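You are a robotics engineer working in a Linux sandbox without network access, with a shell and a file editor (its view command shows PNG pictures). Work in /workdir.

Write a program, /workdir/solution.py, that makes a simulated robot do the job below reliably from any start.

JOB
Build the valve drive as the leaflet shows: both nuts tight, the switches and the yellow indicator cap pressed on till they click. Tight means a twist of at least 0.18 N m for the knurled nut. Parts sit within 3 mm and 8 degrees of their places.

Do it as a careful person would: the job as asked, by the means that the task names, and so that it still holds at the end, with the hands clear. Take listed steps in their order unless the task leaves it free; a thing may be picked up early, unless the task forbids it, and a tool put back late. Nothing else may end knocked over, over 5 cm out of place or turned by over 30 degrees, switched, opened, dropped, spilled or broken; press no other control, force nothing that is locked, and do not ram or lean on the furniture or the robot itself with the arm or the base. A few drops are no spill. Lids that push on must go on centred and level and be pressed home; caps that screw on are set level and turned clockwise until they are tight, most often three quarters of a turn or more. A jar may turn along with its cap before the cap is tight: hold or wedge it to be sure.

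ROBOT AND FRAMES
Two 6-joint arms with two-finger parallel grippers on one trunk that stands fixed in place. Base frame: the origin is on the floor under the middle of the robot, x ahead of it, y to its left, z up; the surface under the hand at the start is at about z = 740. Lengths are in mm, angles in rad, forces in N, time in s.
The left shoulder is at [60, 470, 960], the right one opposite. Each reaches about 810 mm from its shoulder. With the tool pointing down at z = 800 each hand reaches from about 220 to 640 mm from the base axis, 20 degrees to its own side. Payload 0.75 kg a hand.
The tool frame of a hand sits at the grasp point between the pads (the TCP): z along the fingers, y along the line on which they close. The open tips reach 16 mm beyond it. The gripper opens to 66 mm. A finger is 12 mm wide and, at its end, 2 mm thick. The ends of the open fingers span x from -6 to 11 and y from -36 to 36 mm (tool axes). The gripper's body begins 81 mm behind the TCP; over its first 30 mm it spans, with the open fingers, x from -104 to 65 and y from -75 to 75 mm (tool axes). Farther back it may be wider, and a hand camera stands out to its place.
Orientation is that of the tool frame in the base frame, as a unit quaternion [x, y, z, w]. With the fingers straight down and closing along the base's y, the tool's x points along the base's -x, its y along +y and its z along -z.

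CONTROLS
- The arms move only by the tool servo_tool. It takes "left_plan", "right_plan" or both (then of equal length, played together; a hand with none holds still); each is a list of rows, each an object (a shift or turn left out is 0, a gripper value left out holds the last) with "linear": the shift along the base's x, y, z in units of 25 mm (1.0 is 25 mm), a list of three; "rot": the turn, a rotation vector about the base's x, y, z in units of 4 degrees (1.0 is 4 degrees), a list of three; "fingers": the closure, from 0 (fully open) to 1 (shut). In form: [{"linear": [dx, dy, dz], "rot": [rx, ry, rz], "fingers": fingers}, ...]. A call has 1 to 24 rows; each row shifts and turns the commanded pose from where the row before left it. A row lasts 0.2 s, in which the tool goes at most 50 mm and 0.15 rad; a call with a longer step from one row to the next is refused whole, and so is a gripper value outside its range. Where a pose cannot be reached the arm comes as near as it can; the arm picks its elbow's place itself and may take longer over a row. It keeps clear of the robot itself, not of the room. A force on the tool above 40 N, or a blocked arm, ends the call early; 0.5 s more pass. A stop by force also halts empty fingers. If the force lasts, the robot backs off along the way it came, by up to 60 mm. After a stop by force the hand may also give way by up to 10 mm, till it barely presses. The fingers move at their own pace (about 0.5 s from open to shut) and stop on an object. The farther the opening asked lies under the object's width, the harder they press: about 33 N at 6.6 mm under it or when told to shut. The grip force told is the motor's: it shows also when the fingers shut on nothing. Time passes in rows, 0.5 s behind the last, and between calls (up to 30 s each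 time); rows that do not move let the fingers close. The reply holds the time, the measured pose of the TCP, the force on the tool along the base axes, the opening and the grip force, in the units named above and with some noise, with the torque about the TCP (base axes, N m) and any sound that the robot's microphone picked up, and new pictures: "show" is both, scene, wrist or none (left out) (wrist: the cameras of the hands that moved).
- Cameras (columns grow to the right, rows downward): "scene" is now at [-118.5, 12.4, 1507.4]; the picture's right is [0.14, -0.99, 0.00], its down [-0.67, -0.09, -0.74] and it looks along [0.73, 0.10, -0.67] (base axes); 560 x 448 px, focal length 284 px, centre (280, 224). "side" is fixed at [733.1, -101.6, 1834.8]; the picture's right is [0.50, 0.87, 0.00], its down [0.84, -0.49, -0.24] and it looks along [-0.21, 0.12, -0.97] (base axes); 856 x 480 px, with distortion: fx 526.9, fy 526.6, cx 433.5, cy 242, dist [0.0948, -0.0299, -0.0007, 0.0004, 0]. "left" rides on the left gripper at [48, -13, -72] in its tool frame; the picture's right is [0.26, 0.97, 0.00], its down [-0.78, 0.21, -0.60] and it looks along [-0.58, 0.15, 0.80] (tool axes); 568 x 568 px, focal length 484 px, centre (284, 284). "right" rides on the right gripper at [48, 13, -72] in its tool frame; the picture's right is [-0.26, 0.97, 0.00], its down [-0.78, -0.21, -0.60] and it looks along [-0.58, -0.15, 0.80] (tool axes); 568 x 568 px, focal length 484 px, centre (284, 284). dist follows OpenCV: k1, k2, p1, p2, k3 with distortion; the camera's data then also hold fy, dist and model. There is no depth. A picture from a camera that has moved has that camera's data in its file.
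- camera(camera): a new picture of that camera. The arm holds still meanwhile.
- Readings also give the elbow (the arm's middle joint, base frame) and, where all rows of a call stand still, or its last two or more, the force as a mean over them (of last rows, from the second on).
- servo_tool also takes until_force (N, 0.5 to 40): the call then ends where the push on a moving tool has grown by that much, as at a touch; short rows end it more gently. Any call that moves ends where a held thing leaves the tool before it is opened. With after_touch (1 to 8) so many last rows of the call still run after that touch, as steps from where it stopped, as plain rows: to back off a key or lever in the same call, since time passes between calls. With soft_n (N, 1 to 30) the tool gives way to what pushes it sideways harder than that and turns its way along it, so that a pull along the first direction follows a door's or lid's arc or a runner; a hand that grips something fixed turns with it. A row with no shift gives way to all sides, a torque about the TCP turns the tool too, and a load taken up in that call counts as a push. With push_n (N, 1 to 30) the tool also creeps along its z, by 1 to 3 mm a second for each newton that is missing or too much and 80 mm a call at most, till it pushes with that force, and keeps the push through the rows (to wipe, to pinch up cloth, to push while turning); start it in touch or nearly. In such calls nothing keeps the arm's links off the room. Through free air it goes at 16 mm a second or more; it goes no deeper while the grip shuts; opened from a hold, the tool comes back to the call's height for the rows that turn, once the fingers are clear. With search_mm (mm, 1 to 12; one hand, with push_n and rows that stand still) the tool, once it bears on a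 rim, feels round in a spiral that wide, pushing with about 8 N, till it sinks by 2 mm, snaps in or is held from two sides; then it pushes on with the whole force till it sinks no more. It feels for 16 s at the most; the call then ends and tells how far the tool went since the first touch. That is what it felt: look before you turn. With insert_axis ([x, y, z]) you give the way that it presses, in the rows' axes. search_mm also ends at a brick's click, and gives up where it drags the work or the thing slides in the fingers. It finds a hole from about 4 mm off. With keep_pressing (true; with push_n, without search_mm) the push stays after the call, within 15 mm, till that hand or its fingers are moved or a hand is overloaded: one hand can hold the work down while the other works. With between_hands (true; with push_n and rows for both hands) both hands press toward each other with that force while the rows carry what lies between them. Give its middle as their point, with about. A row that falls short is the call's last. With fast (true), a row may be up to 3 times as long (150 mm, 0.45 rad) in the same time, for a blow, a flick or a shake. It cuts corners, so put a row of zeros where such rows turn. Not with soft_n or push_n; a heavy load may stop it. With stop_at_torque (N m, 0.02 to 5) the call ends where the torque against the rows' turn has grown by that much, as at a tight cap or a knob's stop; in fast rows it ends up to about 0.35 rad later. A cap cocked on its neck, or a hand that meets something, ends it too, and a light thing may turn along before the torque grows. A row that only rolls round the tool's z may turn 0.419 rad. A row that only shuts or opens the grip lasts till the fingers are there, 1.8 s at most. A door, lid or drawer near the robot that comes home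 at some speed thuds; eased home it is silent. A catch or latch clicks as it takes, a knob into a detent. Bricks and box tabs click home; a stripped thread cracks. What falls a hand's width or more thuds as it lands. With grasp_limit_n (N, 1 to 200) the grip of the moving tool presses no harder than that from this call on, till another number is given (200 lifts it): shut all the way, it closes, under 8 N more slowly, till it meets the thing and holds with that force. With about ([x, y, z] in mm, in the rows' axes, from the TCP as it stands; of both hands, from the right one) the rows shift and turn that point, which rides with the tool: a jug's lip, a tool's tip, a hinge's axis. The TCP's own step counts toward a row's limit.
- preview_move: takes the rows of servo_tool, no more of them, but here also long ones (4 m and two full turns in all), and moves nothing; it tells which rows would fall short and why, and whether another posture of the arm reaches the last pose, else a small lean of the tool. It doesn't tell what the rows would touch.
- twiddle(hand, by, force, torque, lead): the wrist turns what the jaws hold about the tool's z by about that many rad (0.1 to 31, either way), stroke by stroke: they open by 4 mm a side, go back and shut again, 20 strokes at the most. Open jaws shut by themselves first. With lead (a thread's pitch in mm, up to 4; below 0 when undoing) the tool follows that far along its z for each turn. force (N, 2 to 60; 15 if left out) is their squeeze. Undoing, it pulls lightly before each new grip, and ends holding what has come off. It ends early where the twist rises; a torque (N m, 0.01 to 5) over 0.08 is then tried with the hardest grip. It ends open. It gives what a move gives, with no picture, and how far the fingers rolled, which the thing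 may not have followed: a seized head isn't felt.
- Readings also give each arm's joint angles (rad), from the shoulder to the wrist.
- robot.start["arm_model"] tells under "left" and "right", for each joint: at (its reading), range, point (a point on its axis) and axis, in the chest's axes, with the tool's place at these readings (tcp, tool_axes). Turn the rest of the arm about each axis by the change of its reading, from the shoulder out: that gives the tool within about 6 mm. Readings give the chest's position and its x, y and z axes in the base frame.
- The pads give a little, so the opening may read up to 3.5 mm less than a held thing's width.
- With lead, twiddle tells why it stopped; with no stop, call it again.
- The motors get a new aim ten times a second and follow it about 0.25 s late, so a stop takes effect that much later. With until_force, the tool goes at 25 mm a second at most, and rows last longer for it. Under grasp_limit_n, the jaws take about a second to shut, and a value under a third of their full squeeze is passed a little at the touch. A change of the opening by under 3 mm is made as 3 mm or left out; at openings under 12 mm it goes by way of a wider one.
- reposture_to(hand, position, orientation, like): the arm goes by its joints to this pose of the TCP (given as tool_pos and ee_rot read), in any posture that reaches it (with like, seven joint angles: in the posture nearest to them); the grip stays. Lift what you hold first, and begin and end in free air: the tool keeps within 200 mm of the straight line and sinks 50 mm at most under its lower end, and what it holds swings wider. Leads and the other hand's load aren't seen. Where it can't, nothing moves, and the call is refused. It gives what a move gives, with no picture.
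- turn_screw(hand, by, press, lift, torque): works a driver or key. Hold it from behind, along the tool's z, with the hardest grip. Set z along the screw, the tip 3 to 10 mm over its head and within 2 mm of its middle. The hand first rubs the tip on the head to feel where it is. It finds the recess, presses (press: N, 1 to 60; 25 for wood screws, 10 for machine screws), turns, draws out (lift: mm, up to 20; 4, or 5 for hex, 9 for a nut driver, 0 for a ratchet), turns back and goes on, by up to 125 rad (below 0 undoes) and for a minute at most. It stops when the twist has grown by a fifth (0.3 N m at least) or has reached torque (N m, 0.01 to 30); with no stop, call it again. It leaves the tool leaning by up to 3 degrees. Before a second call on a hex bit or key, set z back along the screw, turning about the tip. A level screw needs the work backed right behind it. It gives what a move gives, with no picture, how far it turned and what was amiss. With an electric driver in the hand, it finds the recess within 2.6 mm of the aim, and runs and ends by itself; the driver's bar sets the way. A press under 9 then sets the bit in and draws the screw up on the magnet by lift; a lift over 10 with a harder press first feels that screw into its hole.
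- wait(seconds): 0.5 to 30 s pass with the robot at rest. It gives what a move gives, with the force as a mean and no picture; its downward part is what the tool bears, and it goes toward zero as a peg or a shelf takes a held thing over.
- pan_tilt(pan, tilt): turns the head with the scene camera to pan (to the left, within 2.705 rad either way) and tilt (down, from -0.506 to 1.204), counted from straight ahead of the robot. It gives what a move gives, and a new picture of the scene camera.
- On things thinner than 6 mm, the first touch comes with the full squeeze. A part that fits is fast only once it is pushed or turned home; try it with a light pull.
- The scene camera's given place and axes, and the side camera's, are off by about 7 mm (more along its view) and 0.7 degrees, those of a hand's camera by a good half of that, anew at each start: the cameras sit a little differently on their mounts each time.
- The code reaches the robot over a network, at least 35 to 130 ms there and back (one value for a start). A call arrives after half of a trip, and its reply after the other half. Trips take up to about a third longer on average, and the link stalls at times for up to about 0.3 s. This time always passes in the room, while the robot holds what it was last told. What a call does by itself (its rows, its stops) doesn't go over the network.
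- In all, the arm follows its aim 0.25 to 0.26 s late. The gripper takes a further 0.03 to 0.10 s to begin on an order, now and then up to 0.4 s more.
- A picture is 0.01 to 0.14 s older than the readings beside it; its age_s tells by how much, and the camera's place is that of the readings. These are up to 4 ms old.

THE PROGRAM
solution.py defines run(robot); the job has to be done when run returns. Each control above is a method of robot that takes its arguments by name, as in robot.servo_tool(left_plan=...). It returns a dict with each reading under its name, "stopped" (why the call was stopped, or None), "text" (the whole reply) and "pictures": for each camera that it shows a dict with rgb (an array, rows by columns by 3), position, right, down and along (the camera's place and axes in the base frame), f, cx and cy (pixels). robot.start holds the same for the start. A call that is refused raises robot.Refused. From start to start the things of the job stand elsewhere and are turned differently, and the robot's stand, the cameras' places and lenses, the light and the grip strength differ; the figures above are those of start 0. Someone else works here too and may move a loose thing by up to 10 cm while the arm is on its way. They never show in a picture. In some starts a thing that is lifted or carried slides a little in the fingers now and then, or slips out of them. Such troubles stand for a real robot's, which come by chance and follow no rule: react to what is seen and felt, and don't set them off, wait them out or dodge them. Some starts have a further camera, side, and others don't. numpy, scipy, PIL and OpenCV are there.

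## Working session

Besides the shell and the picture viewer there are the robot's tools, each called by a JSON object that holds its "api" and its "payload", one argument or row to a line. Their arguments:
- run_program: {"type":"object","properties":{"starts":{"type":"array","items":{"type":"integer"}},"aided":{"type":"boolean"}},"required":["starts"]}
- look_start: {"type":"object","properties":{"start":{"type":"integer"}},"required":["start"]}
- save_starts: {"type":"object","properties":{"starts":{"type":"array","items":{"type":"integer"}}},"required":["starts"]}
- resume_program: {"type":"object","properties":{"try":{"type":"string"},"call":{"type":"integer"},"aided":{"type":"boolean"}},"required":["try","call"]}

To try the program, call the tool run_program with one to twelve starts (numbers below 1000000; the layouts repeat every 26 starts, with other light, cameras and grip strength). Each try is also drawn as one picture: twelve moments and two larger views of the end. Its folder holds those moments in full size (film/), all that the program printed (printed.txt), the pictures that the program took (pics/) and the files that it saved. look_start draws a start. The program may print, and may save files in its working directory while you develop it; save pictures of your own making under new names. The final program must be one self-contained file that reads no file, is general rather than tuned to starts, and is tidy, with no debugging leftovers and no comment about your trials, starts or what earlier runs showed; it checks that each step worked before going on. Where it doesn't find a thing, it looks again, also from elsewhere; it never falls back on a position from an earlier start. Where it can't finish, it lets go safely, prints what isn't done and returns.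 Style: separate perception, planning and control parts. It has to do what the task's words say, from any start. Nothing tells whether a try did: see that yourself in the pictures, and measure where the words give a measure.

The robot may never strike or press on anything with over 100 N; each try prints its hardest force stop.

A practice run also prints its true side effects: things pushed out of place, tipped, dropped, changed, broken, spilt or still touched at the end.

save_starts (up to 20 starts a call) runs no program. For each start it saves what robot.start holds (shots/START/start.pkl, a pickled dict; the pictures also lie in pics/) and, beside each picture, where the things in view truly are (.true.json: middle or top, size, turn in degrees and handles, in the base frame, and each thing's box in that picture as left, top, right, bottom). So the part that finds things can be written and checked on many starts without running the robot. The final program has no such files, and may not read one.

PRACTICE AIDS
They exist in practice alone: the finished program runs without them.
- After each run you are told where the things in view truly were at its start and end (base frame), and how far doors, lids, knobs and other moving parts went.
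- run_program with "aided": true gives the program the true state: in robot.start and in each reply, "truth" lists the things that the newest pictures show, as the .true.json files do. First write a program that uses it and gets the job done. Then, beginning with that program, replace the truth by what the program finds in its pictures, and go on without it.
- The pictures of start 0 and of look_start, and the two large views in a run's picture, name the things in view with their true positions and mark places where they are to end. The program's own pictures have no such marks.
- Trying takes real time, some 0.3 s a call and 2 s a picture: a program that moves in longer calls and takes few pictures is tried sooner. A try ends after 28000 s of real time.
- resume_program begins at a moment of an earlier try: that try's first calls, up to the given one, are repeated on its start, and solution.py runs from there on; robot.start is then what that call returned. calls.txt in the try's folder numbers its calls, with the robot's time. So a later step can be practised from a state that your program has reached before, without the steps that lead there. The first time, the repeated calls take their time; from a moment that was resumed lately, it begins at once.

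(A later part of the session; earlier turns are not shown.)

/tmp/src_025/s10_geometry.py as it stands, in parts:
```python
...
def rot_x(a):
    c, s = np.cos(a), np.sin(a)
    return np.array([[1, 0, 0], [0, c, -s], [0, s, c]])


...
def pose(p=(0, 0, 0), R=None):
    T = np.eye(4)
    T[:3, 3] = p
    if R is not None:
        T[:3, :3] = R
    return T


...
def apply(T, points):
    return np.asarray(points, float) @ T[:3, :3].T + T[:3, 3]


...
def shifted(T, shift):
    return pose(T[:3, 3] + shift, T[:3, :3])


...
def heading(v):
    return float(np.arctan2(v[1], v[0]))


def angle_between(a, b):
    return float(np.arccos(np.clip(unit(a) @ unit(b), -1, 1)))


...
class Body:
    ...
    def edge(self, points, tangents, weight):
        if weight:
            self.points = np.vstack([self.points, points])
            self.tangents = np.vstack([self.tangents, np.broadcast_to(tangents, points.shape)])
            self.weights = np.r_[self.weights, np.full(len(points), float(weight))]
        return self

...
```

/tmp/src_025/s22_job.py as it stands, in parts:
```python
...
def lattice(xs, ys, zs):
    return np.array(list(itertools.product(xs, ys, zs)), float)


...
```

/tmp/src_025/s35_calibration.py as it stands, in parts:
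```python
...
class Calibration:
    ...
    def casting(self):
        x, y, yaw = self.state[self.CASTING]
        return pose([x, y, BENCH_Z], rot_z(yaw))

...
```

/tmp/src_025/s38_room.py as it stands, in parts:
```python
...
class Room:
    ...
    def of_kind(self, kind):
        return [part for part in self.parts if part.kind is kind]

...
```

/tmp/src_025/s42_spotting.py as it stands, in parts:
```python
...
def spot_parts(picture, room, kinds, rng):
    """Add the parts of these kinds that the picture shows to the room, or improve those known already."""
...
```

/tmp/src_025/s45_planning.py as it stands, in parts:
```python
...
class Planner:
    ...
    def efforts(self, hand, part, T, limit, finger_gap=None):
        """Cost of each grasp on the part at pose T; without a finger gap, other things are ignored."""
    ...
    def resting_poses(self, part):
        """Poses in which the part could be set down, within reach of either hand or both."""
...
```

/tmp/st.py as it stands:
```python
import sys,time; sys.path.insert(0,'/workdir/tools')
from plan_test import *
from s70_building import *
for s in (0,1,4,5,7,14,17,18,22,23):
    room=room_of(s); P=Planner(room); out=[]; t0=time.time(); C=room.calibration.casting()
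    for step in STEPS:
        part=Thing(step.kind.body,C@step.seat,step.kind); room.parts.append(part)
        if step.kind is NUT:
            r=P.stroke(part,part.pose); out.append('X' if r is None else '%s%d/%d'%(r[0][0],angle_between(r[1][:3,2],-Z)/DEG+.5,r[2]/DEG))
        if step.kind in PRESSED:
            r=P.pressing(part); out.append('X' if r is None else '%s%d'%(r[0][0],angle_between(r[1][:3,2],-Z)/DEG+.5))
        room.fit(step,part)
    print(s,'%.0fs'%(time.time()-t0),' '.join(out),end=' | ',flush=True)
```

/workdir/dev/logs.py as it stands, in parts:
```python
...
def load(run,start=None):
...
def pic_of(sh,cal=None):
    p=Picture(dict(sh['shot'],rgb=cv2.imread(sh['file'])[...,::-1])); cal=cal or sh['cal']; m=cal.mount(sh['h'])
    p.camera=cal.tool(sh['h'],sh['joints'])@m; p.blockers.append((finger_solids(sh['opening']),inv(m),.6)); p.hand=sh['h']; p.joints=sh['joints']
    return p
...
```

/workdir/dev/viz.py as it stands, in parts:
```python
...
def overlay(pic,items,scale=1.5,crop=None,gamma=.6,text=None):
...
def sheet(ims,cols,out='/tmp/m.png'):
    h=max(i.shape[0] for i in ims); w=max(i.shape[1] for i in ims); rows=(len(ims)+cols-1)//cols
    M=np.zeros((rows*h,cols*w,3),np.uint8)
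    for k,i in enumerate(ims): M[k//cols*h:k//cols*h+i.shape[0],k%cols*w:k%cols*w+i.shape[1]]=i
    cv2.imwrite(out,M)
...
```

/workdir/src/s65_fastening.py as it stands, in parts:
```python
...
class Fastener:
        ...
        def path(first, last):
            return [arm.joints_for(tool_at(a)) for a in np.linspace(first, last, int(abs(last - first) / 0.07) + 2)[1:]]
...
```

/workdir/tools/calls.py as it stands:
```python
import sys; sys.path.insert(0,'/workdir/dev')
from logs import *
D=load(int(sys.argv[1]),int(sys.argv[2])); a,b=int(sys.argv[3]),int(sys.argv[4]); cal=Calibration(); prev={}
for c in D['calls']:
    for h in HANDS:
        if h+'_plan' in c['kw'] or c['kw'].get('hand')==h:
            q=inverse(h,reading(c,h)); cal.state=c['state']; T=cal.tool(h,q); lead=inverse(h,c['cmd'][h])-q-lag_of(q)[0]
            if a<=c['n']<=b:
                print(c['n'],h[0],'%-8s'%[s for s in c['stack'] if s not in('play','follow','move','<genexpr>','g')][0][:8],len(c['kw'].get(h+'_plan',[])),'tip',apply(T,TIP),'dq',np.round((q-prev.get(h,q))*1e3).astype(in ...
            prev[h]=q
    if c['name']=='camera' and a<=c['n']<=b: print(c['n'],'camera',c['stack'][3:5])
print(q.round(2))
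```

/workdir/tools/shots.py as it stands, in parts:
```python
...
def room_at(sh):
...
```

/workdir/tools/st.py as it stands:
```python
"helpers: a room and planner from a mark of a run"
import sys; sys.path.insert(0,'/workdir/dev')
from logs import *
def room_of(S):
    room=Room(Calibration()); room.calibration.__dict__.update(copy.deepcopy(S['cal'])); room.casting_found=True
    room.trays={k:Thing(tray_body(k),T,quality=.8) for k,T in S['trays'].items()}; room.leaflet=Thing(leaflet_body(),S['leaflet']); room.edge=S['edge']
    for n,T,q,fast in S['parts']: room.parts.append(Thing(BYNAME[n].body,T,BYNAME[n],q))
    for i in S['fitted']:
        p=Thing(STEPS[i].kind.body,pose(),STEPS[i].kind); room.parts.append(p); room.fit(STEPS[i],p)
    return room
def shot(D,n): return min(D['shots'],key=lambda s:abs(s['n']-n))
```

View /tmp/m.png

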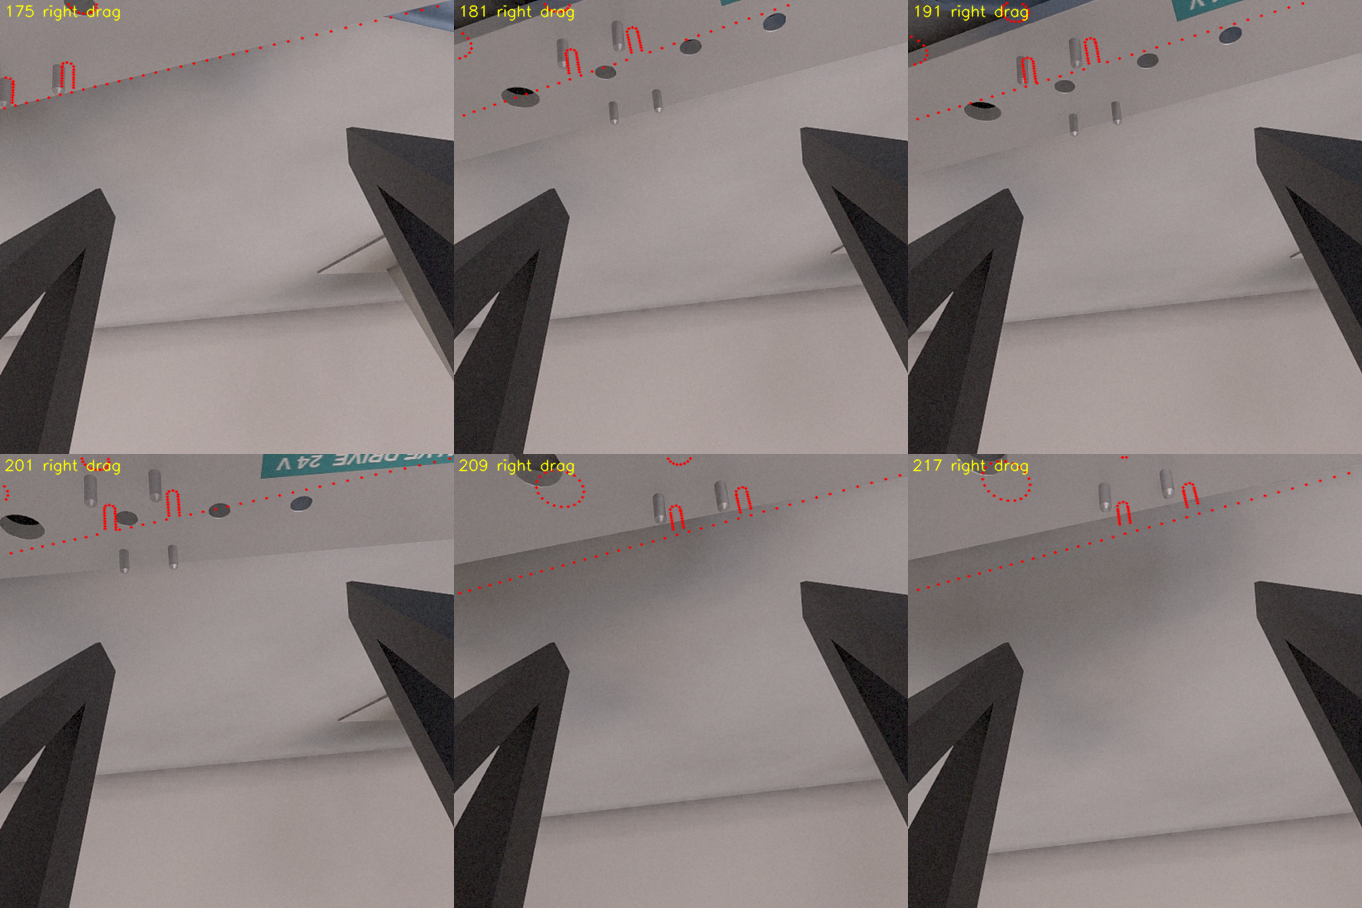

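```bash
cd /workdir; cat > /tmp/t2.py <<'EOF'
import sys; sys.path.insert(0,'/workdir/tools')
from st import *
from shots import room_at
D=load(25,51)
for n in (171,219):
    sh=shot(D,n); room=room_at(sh); room.edge=D['final']['edge']; p=pic_of(sh); p.grey=np.median(D['final']['greys'][sh['h']],0)
    rng=np.random.default_rng(0)
    if not room.of_kind(TOP_PLATE): spot_parts(p,room,[TOP_PLATE],rng)
    part=room.of_kind(TOP_PLATE)[0]; P=Planner(room)
    print(part.pose[:3,3],room.edge[:3,3],{k:t.pose[:3,3] for k,t in room.trays.items()})
    R=P.resting_poses(part); print(len(R))
    G=grasps_of(TOP_PLATE,False)
    seat=room.calibration.casting()@STEPS[7].rest
    for lim in (1.0,1.13):
        e=P.efforts('right',part,part.pose,lim,PICK_GAP).min(1); ok=np.isfinite(e)
        print(lim,'take leans',sorted(set(round(angle_between(G.poses[i,0][:3,2],-Z)/DEG) for i in np.flatnonzero(ok))))
        for h in HANDS: print(' seat',h,np.isfinite(P.efforts(h,part,seat,lim,RELEASE_GAP)).sum())
        c=0
        for T in R:
            l=P.efforts('right',part,T,lim).min(1)
            if np.isfinite(l+e).any(): c+=1; print('  ',T[:3,3],round(heading(T[:3,0])/DEG),np.isfinite(P.efforts('right',part,T,lim,PICK_GAP).min(1)+e).sum(),np.isfinite(P.efforts('left',part,T,lim,PICK_GAP)).sum())
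        print(c)
im=overlay(pic_of(shot(D,219)),[],1); im2=overlay(pic_of(shot(D,221)),[],1); sheet([im,im2],2)
EOF
python3 /tmp/t2.py
```

```text
[ 631.6 -166.7  750.4] [296.   0. 740.] {'left': array([510.6, 459.8, 740. ]), 'right': array([512.5, -98.5, 740. ])}
264
1.0 take leans []
 seat left 367
 seat right 0
0
1.13 take leans []
 seat left 375
 seat right 0
0
[ 598.7 -184.6  750.2] [296.   0. 740.] {'left': array([510.6, 459.8, 740. ]), 'right': array([512.1, -98.3, 740. ])}
264
1.0 take leans []
 seat left 367
 seat right 0
0
1.13 take leans []
 seat left 375
 seat right 0
0
```

View /tmp/m.png

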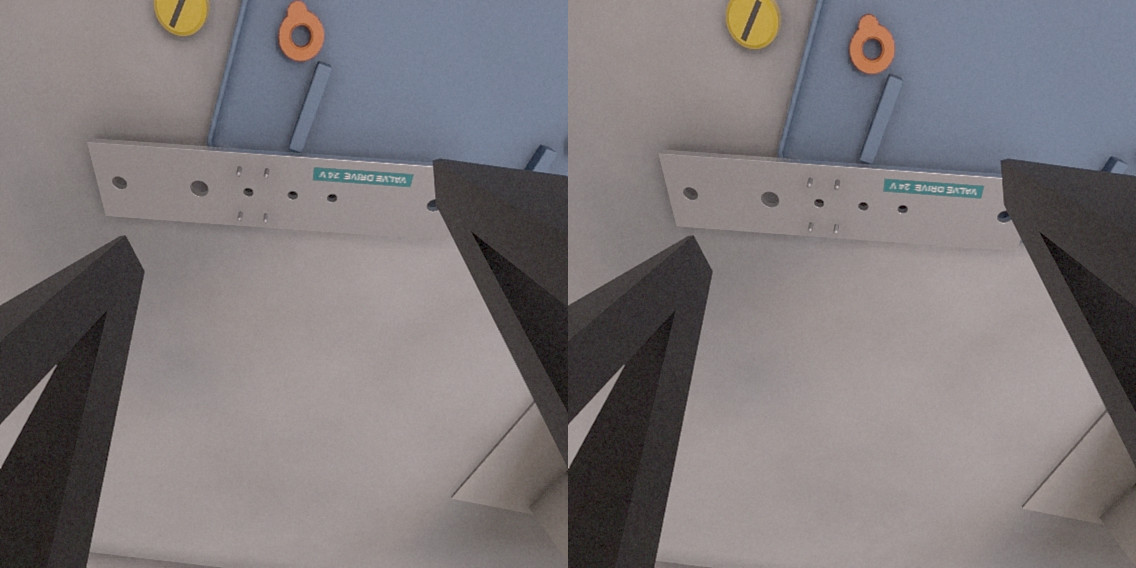

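```bash
cd /workdir; python3 tools/calls.py 25 51 176 200 | cut -c1-170; cat > /tmp/t2.py <<'EOF'
import sys; sys.path.insert(0,'/workdir/tools')
from st import *
from shots import room_at
D=load(25,51)
sh=shot(D,171); room=room_at(sh); room.edge=D['final']['edge']
part=room.of_kind(TOP_PLATE)[0]; P=Planner(room); G=grasps_of(TOP_PLATE,False)
print(apply(part.pose,lattice((-110,0,110),(-26,26),[0])))
for roll in (0,5,10,15,20):
  for sg in (1,-1):
    T=part.pose@pose(R=rot_x(sg*roll*DEG))
    for dz in (-4,0,4):
        Tz=shifted(T,dz*Z)
        print(sg*roll,dz,T[2,1]*57,[ (np.isfinite(P.efforts('right',part,Tz,lim)).sum(),np.isfinite(P.efforts('right',part,Tz,lim,PICK_GAP)).sum()) for lim in (1,1.13)])
EOF
python3 /tmp/t2.py | sed 's/np.int64//g'
```

```text
176 r travel   4 tip [ 664.4 -154.7  781.2] dq [-41   0   9 -50  -5  82] lead [ 3 20  5 -6 -8  5] F [2 0 2] 50.2  
177 r drag     4 tip [ 665.4 -152.7  754. ] dq [  2  52  -6  -5 -55   3] lead [  5  22 -10  -4  -4   6] F [-11  -6   4] 50.2  
178 r drag     11 tip [ 631.3 -170.   759.7] dq [   4 -169  332  -29 -172   48] lead [  5  -4   3  10   0 -21] F [13  8 -3] 50.2  
179 r drag     3 tip [ 634.1 -168.6  760.4] dq [  0  10 -22   3  13  -4] lead [  2  24 -16   4   2  -2] F [-10  -6   3] 50.2  
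180 r drag     6 tip [ 633.2 -167.4  793.5] dq [  1 -63   2  11  61  -8] lead [  0  -8 -12  -1  -4  -1] F [ 8  4 -6] 66.0  
181 camera ['inspect', 'drag']
182 r travel   8 tip [ 530.9 -192.1  936.7] dq [  38  -39 -525   50 1172  -50] lead [  1 -21   8   3  -3  -1] F [10  6 -2] 66.0  
183 camera ['view', 'scan']
184 r travel   8 tip [ 649.5 -127.5  780.1] dq [   -1   211   224   -26 -1025    -5] lead [-2 15  9 -2 -6  4] F [3 2 3] 66.0  
185 camera ['inspect', 'drag']
186 r travel   4 tip [ 661.4 -154.5  782.6] dq [-36 -18  28 -40 -11  76] lead [  1 -21  14   0 -10  -1] F [16 10 -4] 50.2  
187 r drag     7 tip [ 659.  -154.5  754. ] dq [  0  44  13   2 -54  -1] lead [ 3 26  0 -2 -8  4] F [-3 -3  5] 50.2  
188 r drag     11 tip [ 626.7 -170.7  759.7] dq [   3 -156  305  -25 -162   34] lead [ 6 -7  8 -7 -8  4] F [12  7 -4] 50.2  
189 r drag     3 tip [ 629.3 -169.   759.7] dq [  1  10 -21  -2  12   2] lead [  1  23 -14   9   0  -8] F [-9 -7  4] 50.2  
190 r drag     6 tip [ 629.1 -168.6  790.9] dq [  1 -58  -1  10  59 -15] lead [  0 -15  -7   2  -5   2] F [ 3  0 -5] 66.0  
191 camera ['inspect', 'drag']
192 r travel   8 tip [ 526.8 -195.1  935.6] dq [  32  -66 -480   78 1148  -90] lead [  3 -17  -6   7   5  -1] F [ 7  3 -3] 66.0  
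193 camera ['view', 'scan']
194 r travel   8 tip [ 645.4 -128.1  781.3] dq [  -1  228  183  -13 -997  -29] lead [ -4  20   5   6 -14  -2] F [-4 -2  4] 66.0  
195 camera ['inspect', 'drag']
196 r travel   6 tip [ 657.7 -150.9  783.5] dq [ -53  -11   19   78  -15 -117] lead [  3  20   8  -2 -11   2] F [0 1 4] 50.2  
197 r drag     4 tip [ 656.4 -149.   754. ] dq [  6  52   1  -8 -54   3] lead [  2  23 -10   5  -9  -6] F [-12  -7   4] 50.2  
198 r drag     10 tip [ 623.8 -167.8  760.5] dq [  -4 -162  316   27 -170  -30] lead [ -2  -3  -1   7   1 -10] F [12  7 -4] 50.2  
199 r drag     3 tip [ 626.4 -166.6  760.5] dq [  0  10 -21   0  13   0] lead [  1  23 -14  -2   0   7] F [-11  -5   3] 50.2  
200 r drag     6 tip [ 625.9 -166.   791.9] dq [  0 -58  -4  -4  66   5] lead [  1 -15  -3  -4 -11   7] F [ 6  3 -6] 66.0  
[-0.  -0.4  2.1 -0.   1.4 -0.1]
[[ 552.7  -86.2  759.6]
 [ 596.9  -59.2  754.5]
 [ 609.5 -180.2  753. ]
 [ 653.6 -153.2  747.9]
 [ 666.2 -274.2  746.4]
 [ 710.4 -247.2  741.3]]
0 -4 -5.581302100456093 [((0), (0)), ((0), (0))]
0 0 -5.581302100456093 [((0), (0)), ((0), (0))]
0 4 -5.581302100456093 [((0), (0)), ((0), (0))]
0 -4 -5.581302100456093 [((0), (0)), ((0), (0))]
0 0 -5.581302100456093 [((0), (0)), ((0), (0))]
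0 4 -5.581302100456093 [((0), (0)), ((0), (0))]
5 -4 -0.6250004517692448 [((0), (0)), ((0), (0))]
5 0 -0.6250004517692448 [((0), (0)), ((0), (0))]
5 4 -0.6250004517692448 [((0), (0)), ((0), (0))]
-5 -4 -10.495126670076122 [((0), (0)), ((0), (0))]
-5 0 -10.495126670076122 [((0), (0)), ((0), (0))]
-5 4 -10.495126670076122 [((0), (0)), ((0), (0))]
10 -4 4.336057827741159 [((0), (0)), ((0), (0))]
10 0 4.336057827741159 [((0), (0)), ((0), (0))]
10 4 4.336057827741159 [((0), (0)), ((0), (0))]
-10 -4 -15.329076988606124 [((0), (0)), ((0), (0))]
-10 0 -15.329076988606124 [((0), (0)), ((0), (0))]
-10 4 -15.329076988606124 [((0), (0)), ((0), (0))]
15 -4 9.264116088999153 [((0), (0)), ((0), (0))]
15 0 9.264116088999153 [((0), (0)), ((0), (0))]
15 4 9.264116088999153 [((0), (0)), ((0), (0))]
-15 -4 -20.046363775303078 [((0), (0)), ((0), (0))]
-15 0 -20.046363775303078 [((0), (0)), ((0), (0))]
-15 4 -20.046363775303078 [((0), (0)), ((0), (0))]
20 -4 14.121668832993628 [((23), (2)), ((27), (2))]
20 0 14.121668832993628 [((69), (16)), ((90), (20))]
20 4 14.121668832993628 [((93), (19)), ((118), (24))]
-20 -4 -24.611085629344593 [((0), (0)), ((0), (0))]
-20 0 -24.611085629344593 [((0), (0)), ((0), (0))]
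-20 4 -24.611085629344593 [((0), (0)), ((0), (0))]
```

```bash
cd /workdir; for s in 31 43; do echo "--- $s"; awk '/== nut/{f=1} /== switch/{f=0} f' runs/025_start$s/notes.txt | grep -v "casting 0 True\|in hand\|lower" | cut -c1-170 | sed 's/  */ /g'; done
```

```text
--- 31
225 336s == nut
225 336s transfer right True lean 24.22 [516.7 -46.8 752.1]
229 345s look [ 0.4 0.6 -0.4 -0.9 -0.1 0. ] 0.72
232 350s closed 23.50 26 [ 2. 0.8 0.5 0.1 -0. -0.1]
240 358s aim 0 [-1.2 -0.1 11.3 0.1 0.2 -0.1]
245 364s seen 0.66 [ 0.1 -0.2 -0.3 -0.2 0.3 -0. ]
245 364s stroke left 297.00 0.00 None
249 373s seen 0.74 [ 0. -0.5 -0.1 0.1 0. 0. ]
254 388s turned 297.00 6.80 0.02 [ 9.5 -11.6 -3.2] [ 0.3 -0.1 -1.4 0.2 -0. 0.2] 
257 394s seen 0.69 [-0.1 -0.3 0.4 0.2 -0.1 -0. ]
260 406s turned 297.00 6.14 0.01 [ 8.3 -9.6 -0.4] [-0.1 0.4 -0.3 0. -0.1 0.2] 
263 412s seen 0.64 [-0. -0.1 -0.2 0.2 -0.1 -0. ]
266 423s turned 297.00 4.94 0.02 [ 6.4 -8.1 1. ] [-0.7 0.6 1. 0.2 0.2 0.3] 
269 429s seen 0.68 [-0. -0. 0.1 -0.1 -0.2 0. ]
272 440s turned 297.00 4.02 0.03 [ 7.2 -8.6 0.5] [ 0.2 0.6 -0.2 0.2 -0.3 0.1] 
275 445s seen 0.69 [-0.2 0.1 -0.2 -0.1 0.3 -0. ]
278 457s turned 297.00 2.75 0.01 [ 9.2 -10.6 0.1] [ 0.2 0.8 -0.1 0.2 -0. 0.4] 
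281 462s seen 0.64 [-0.2 0.2 0.1 -0.1 -0. 0. ]
284 473s turned 297.00 1.86 0.04 [ 10.3 -12.2 0.1] [ 1. 0.5 0.1 0.1 -0.1 0.3] 
287 479s seen 0.71 [-0.1 0.1 0.1 -0.1 -0.3 0. ]
290 492s turned 297.00 0.90 0.02 [ 7.4 -9.9 -0.5] [ 0.1 0.3 0.3 0.3 -0.2 0.2] 
293 498s seen 0.74 [-0.1 -0. 0. -0.2 -0.1 0. ]
295 505s turned 119.95 0.04 -0.20 [ 3.8 -3.2 1.3] [-0.1 0.4 -0.4 0.4 0.2 0. ] stopped in row 17 (left hand): the torque grew by the amount asked; th
296 507s snug 0.09 24.10
300 511s seen 0.74 [-0.1 -0.1 -0.4 -0.1 -0.4 0. ]
302 514s turned 10.71 0.00 -0.31 [ 1.5 -0.8 3.4] [ 0.2 0.3 0.1 0.1 -0.1 0. ] stopped in row 4 (left hand): the torque grew by the amount asked; the
303 516s snug 0.48 23.20
305 519s == nut
305 519s transfer left True lean 40.04 [ 464. -107.2 752.1]
309 526s look [-0.2 1.7 -0.7 0.3 0.6 0. ] 0.81
313 531s closed 24.40 26 [ 0.3 -0.4 1.5 -0. -0.3 0. ]
317 536s casting 0 False 0.74 16.61 [-0.7 1.2 -0.5 0.1 0.1 -0. ]
319 538s casting 0 False 0.66 29.68 [-0.7 1.3 -1.2 0.3 -0.1 -0.4]
319 538s casting 8 False 0.65 28.95 [-0.8 2.4 -0.9 0.2 0. -1. ]
319 538s aim 0 [-0.7 0.4 12.6 0.3 0.4 0.2]
324 544s casting 0 False 0.70 22.82 [-0.9 1.6 -1. 0.2 -0. -0.2]
324 544s casting 8 False 0.75 23.70 [-1. 3.2 -0.7 0.1 0. -1.2]
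324 544s seen 0.60 [-0.1 0.7 -1.5 -0.1 -0.1 0. ]
324 544s stroke left 78.00 40.00 44.00
326 548s casting 0 False 0.82 26.49 [-0.6 1.2 -0.7 0.2 0. -0.1]
326 548s casting 8 False 0.83 26.91 [-0.6 1.4 -0.7 0.1 0. -0.3]
326 548s seen 0.64 [ 0.2 1.2 0.7 -0.1 0.2 -0. ]
326 548s roll 6.39 2.50
342 584s casting 0 False 0.88 24.19 [-0.5 1.3 -0.8 0.2 0. -0.2]
342 584s casting 8 False 0.88 23.58 [-0.5 1.5 -0.8 0.1 0.1 -0.4]
342 584s seen 0.66 [ 0.1 1.1 0.4 -0.1 0.2 -0. ]
342 584s roll 4.31 2.50
359 620s casting 0 False 0.86 20.55 [-0.2 1.2 -0.5 0.1 0. -0.2]
359 620s seen 0.61 [ 0.1 1. 0.2 -0.1 0.2 -0. ]
359 620s roll 1.99 2.50
376 656s casting 0 False 0.83 21.20 [-0.2 1.2 -0.7 0.1 0. -0.2]
376 656s casting 8 False 0.82 21.56 [-0.2 1.4 -0.6 0.1 0.1 -0.4]
376 656s seen 0.67 [-0.1 1. -0.7 -0.2 0.1 -0. ]
376 656s roll 0.00 2.50
393 692s casting 0 False 0.87 21.49 [-0.1 2.3 -0.8 0.2 0.1 0.2]
393 692s seen 0.61 [ 0. 2.4 -1. -0.5 -0.2 0. ]
393 692s roll 0.00 2.50
395 695s casting 0 False 0.75 19.54 [ 0. 2.1 -0.4 0.1 0.1 0.2]
395 695s casting 8 False 0.75 19.61 [-0. 2.1 -0.5 0. 0. 0.1]
395 695s seen 0.60 [-0.7 2.5 -0.1 -0.6 -0.1 0. ]
401 702s turned 12.96 0.00 -0.06 [-10. 10.2 0.3] [-2.9 3.7 -3.1 -0.2 0.5 -0. ] stopped in row 3 (left hand): the torque grew by the amount asked; the
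402 704s snug -0.10 24.60
407 709s casting 0 False 0.81 20.74 [ 0.1 2.1 -0.6 0.1 0.1 0.3]
407 709s casting 8 False 0.81 20.81 [ 0.1 2.1 -0.6 0. 0.1 0.2]
407 709s seen 0.65 [-1. 2.6 0. -0.6 -0. 0. ]
409 712s surprise [-15.5 -11.7 52.4 -1.9 -47.5 6.6] [ 5.3 6.4 -8.8]
410 713s surprise [-14.6 0. 37.5 -0.8 -36.3 15.4] [ 4.9 6.7 -11.9]
413 716s SETBACK the fingers did not close on the nut
414 718s stroke left 78.00 40.00 44.00
417 721s casting 0 False 0.65 21.62 [ 2.7 -1.3 0.5 -0.1 -0.1 -0.6]
417 721s casting 8 False 0.78 21.27 [ 3.9 -0.5 -0.1 0. -0. -0.9]
417 721s seen 0.64 [ 3.9 -0.7 -0.1 -0. 0.1 -0. ]
421 727s turned 12.68 0 -0.01 [-7.2 8.9 -2.8] [-0.3 -0.3 1. -0.8 0.1 0. ] stopped in row 3 (left hand): the torque grew by the amount asked; the
422 728s snug 0.40 23.80
427 734s casting 0 False 0.76 19.70 [ 2.2 -1.4 0.4 -0.1 -0.1 -0.5]
427 734s casting 8 False 0.79 21.28 [ 4.1 -0.3 -0.5 0. 0.1 -0.8]
427 734s seen 0.61 [ 3. -0.8 -0. -0.1 0.5 -0. ]
431 740s turned 17.89 0 -0.02 [-7.1 8. -2.1] [-1.7 0.3 1. -0.4 -0.2 0. ] stopped in row 5 (left hand): the torque grew by the amount asked; the
432 741s snug 0.32 24.10
--- 43
337 524s == nut
337 524s transfer right True lean 7.82 [ 402.3 -224.8 745.5]
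340 532s look [ 0.5 -0.1 1.6 6. 7.2 -0. ] 0.92
345 538s closed 23.20 26 [ 1. -0.7 -1.2 0. -0.3 0.3]
351 547s aim 0 [ 0.8 -0.3 14. 0. 0.1 -0. ]
356 554s seen 0.71 [ 0.4 -0.2 0.7 0.4 -0.1 -0. ]
356 554s stroke left 297.00 0.00 None
360 563s seen 0.69 [ 0.6 -0.1 -0.7 -0. 0.2 -0. ]
366 580s turned 297.00 7.20 0.04 [ 2. -2.9 -7.8] [ 1.9 0.5 0.2 -0.1 -0.1 0.3] 
369 586s seen 0.70 [ 0.6 0.4 -0.2 -0.1 -0.2 0. ]
374 598s turned 297.00 5.93 0.04 [ 5. -6.3 -2.3] [0.3 0.9 0.4 0.1 0.2 0.5] 
377 604s seen 0.67 [ 0.4 0.5 -0.1 -0.2 0.4 -0. ]
380 615s turned 297.00 4.79 0.00 [ 10.6 -12.6 0.9] [ 0.7 1. -0.5 -0.2 0.2 0.5] 
383 620s seen 0.69 [ 0.5 0.4 0. -0. -0.1 0. ]
388 634s turned 297.00 3.80 0.07 [ 9.2 -13.7 -1.7] [ 0.9 0.9 0.4 -0.1 0.4 0.2] 
391 639s seen 0.68 [ 0.3 0.4 0.1 -0.3 0.2 -0. ]
395 651s turned 297.00 2.83 0.03 [ 10.7 -14.5 -0.6] [ 0.1 1.1 0.3 -0.4 0.4 0.3] 
398 657s seen 0.67 [ 0.3 0.4 -0.1 -0.1 0.3 -0. ]
401 668s turned 297.00 1.73 0.04 [ 2.6 -3.8 -0.8] [ 0.7 1. 0.8 -0.3 0.1 0.5] 
404 674s seen 0.68 [ 0.6 0.4 0.1 -0.1 -0.1 0. ]
408 686s turned 297.00 0.80 0.06 [ 7.9 -11. -4.2] [ 0. 0.9 0.5 -0.1 0.1 0.1] 
411 692s seen 0.78 [ 0.6 0.4 0. -0.3 -0. 0. ]
413 698s turned 116.00 0.02 -0.18 [1.1 0.3 1.1] [ 0.3 0.8 -0. -0.2 0. 0. ] stopped in row 16 (left hand): the torque grew by the amount asked; th
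414 699s snug -0.02 23.80
418 704s seen 0.76 [ 0.4 0.3 -0.4 -0.4 0.4 -0. ]
421 707s turned 8.10 0.00 -0.34 [ 3.6 -3.4 2.3] [ 1.1 1. -0.5 0.3 0.1 -0. ] stopped in row 3 (left hand): the torque grew by the amount asked; the
422 709s snug 0.55 23.50
424 712s == nut
424 712s transfer right True lean 37.91 [ 428.2 -333.9 756.2]
429 721s look [ 1.8 1.9 -1.4 -2. 6.4 0.1] 0.91
432 725s closed 24.80 26 [ 0.4 0.6 -0.3 -0. 0.3 0. ]
440 734s aim 0 [ 0.2 -0.6 10.5 0. -0.2 -0. ]
442 737s helped [-0.1 -1.8 -0.7 0.2 0.1 -0.3] [11.8 9.8 10.9]
446 741s seen 0.59 [ 0.4 0.2 0.6 -0.4 0.6 -0. ]
446 741s stroke right 66.00 40.00 52.00
448 746s seen 0.62 [ 0.5 0.2 0.5 -0.5 0.3 -0. ]
448 746s roll 7.20 2.50
465 783s seen 0.63 [ 0.6 0.2 0.9 -0.5 0.3 -0. ]
465 783s roll 5.58 2.50
482 819s seen 0.63 [ 0.4 0.2 0.4 -0.5 0.2 -0. ]
482 819s roll 3.43 2.50
497 854s seen 0.64 [ 2. 3.6 0.4 -0.6 0.5 -0. ]
497 854s roll 0.93 2.50
513 890s seen 0.59 [ 0.6 0.1 0.3 -0.6 0. -0. ]
513 890s roll 0.30 2.50
530 925s seen 0.59 [ 0.5 -0. -0. -0.4 0.2 -0. ]
530 925s roll 0.00 2.50
532 928s seen 0.63 [ 0.7 -0.1 0.1 0.5 0.1 0. ]
536 932s surprise [ 0. 0. -36.5 -0. 21.7 3.3] [ 1.9 2.7 12.6]
538 936s turned 41.48 0.14 0.10 [2.8 3.8 6.4] [-2. -4.1 -2.1 -1.3 0.8 -0. ] stopped in row 8 (right hand): the torque grew by the amount asked; th
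539 938s snug 1.69 23.50
544 945s casting 0 False 0.16 12.88 [ 2. 1.3 0.6 0.1 -0.1 -0.1]
544 945s casting 8 False 0.26 20.40 [ 1.4 4.1 -0.8 -0.1 0. -0.7]
544 945s seen 0.58 [ -3.2 -11.3 -3.2 3.2 -0.7 -0. ]
547 949s surprise [ 0. -0. 32.3 0. -20.6 -3.6] [ -0.7 -1.6 -11. ]
550 952s SETBACK the fingers did not close on the nut
552 956s stroke right 57.00 40.00 52.00
554 961s surprise [ -0.5 -20.2 -7.5 -2.5 -2.1 12.4] [ 3.8 1.7 16.6]
557 963s casting 0 False 0.17 9.90 [ 0.7 3.6 2.8 0.4 -0.2 0.1]
557 963s casting 8 False 0.29 15.37 [-7.7 2. 0. 0. 0. 6.4]
557 963s seen 0.55 [-0.9 -4.1 -8.2 7.4 -3. -0.2]
561 969s SETBACK the fingers did not close on the nut
562 971s stroke right 57.00 40.00 52.00
564 974s casting 0 False 0.19 9.88 [ 0.1 3. 2.5 0.3 -0.1 0.1]
564 974s casting 8 False 0.37 14.59 [-7.4 8.7 -0.6 -0. 0.1 0.5]
564 974s seen 0.49 [ -0.2 -0.1 -13.5 0.5 0. 0. ]
569 980s SETBACK the fingers did not close on the nut
570 981s stroke right 57.00 40.00 52.00
572 985s casting 0 False 0.17 9.78 [ 0. 2. 2.2 0.2 -0.2 0.1]
572 985s casting 8 False 0.28 13.62 [-7.3 6.2 -0.2 -0. 0.1 2. ]
572 985s seen 0.54 [-1.8 -7.2 -6.5 5.6 -2.3 -0.1]
577 991s SETBACK the fingers did not close on the nut
578 993s stroke right 57.00 40.00 52.00
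580 996s casting 0 False 0.16 12.82 [ 2. 0.4 0.4 0. -0.2 0.1]
580 996s casting 8 False 0.26 13.33 [-7.2 -0.3 0.5 0.1 -0.1 2.3]
580 996s seen 0.45 [ 0.1 -0.4 -12. 1. 0.1 0. ]
585 1003s SETBACK the fingers did not close on the nut
587 1006s Traceback (most recent call last):
 File "/workdir/dev/full.py", line 44, in go
 if step not in B.room.fitted: B.carry_out(step)
 ~~~~~~~~~~~^^^^^^
 File "/workdir/src/s70_building.py", line 72, in carry_out
 if self.advance(step):
 ~~~~~~~~~~~~^^^^^^
 File "/workdir/dev/full.py", line 35, in advance
 if len(last)>4 or sum('not found' in n for n in last): raise RuntimeError('setbacks')
 ^^^^^^^^^^^^^^^^^^^^^^^^^^^^^^
RuntimeError: setbacks
```

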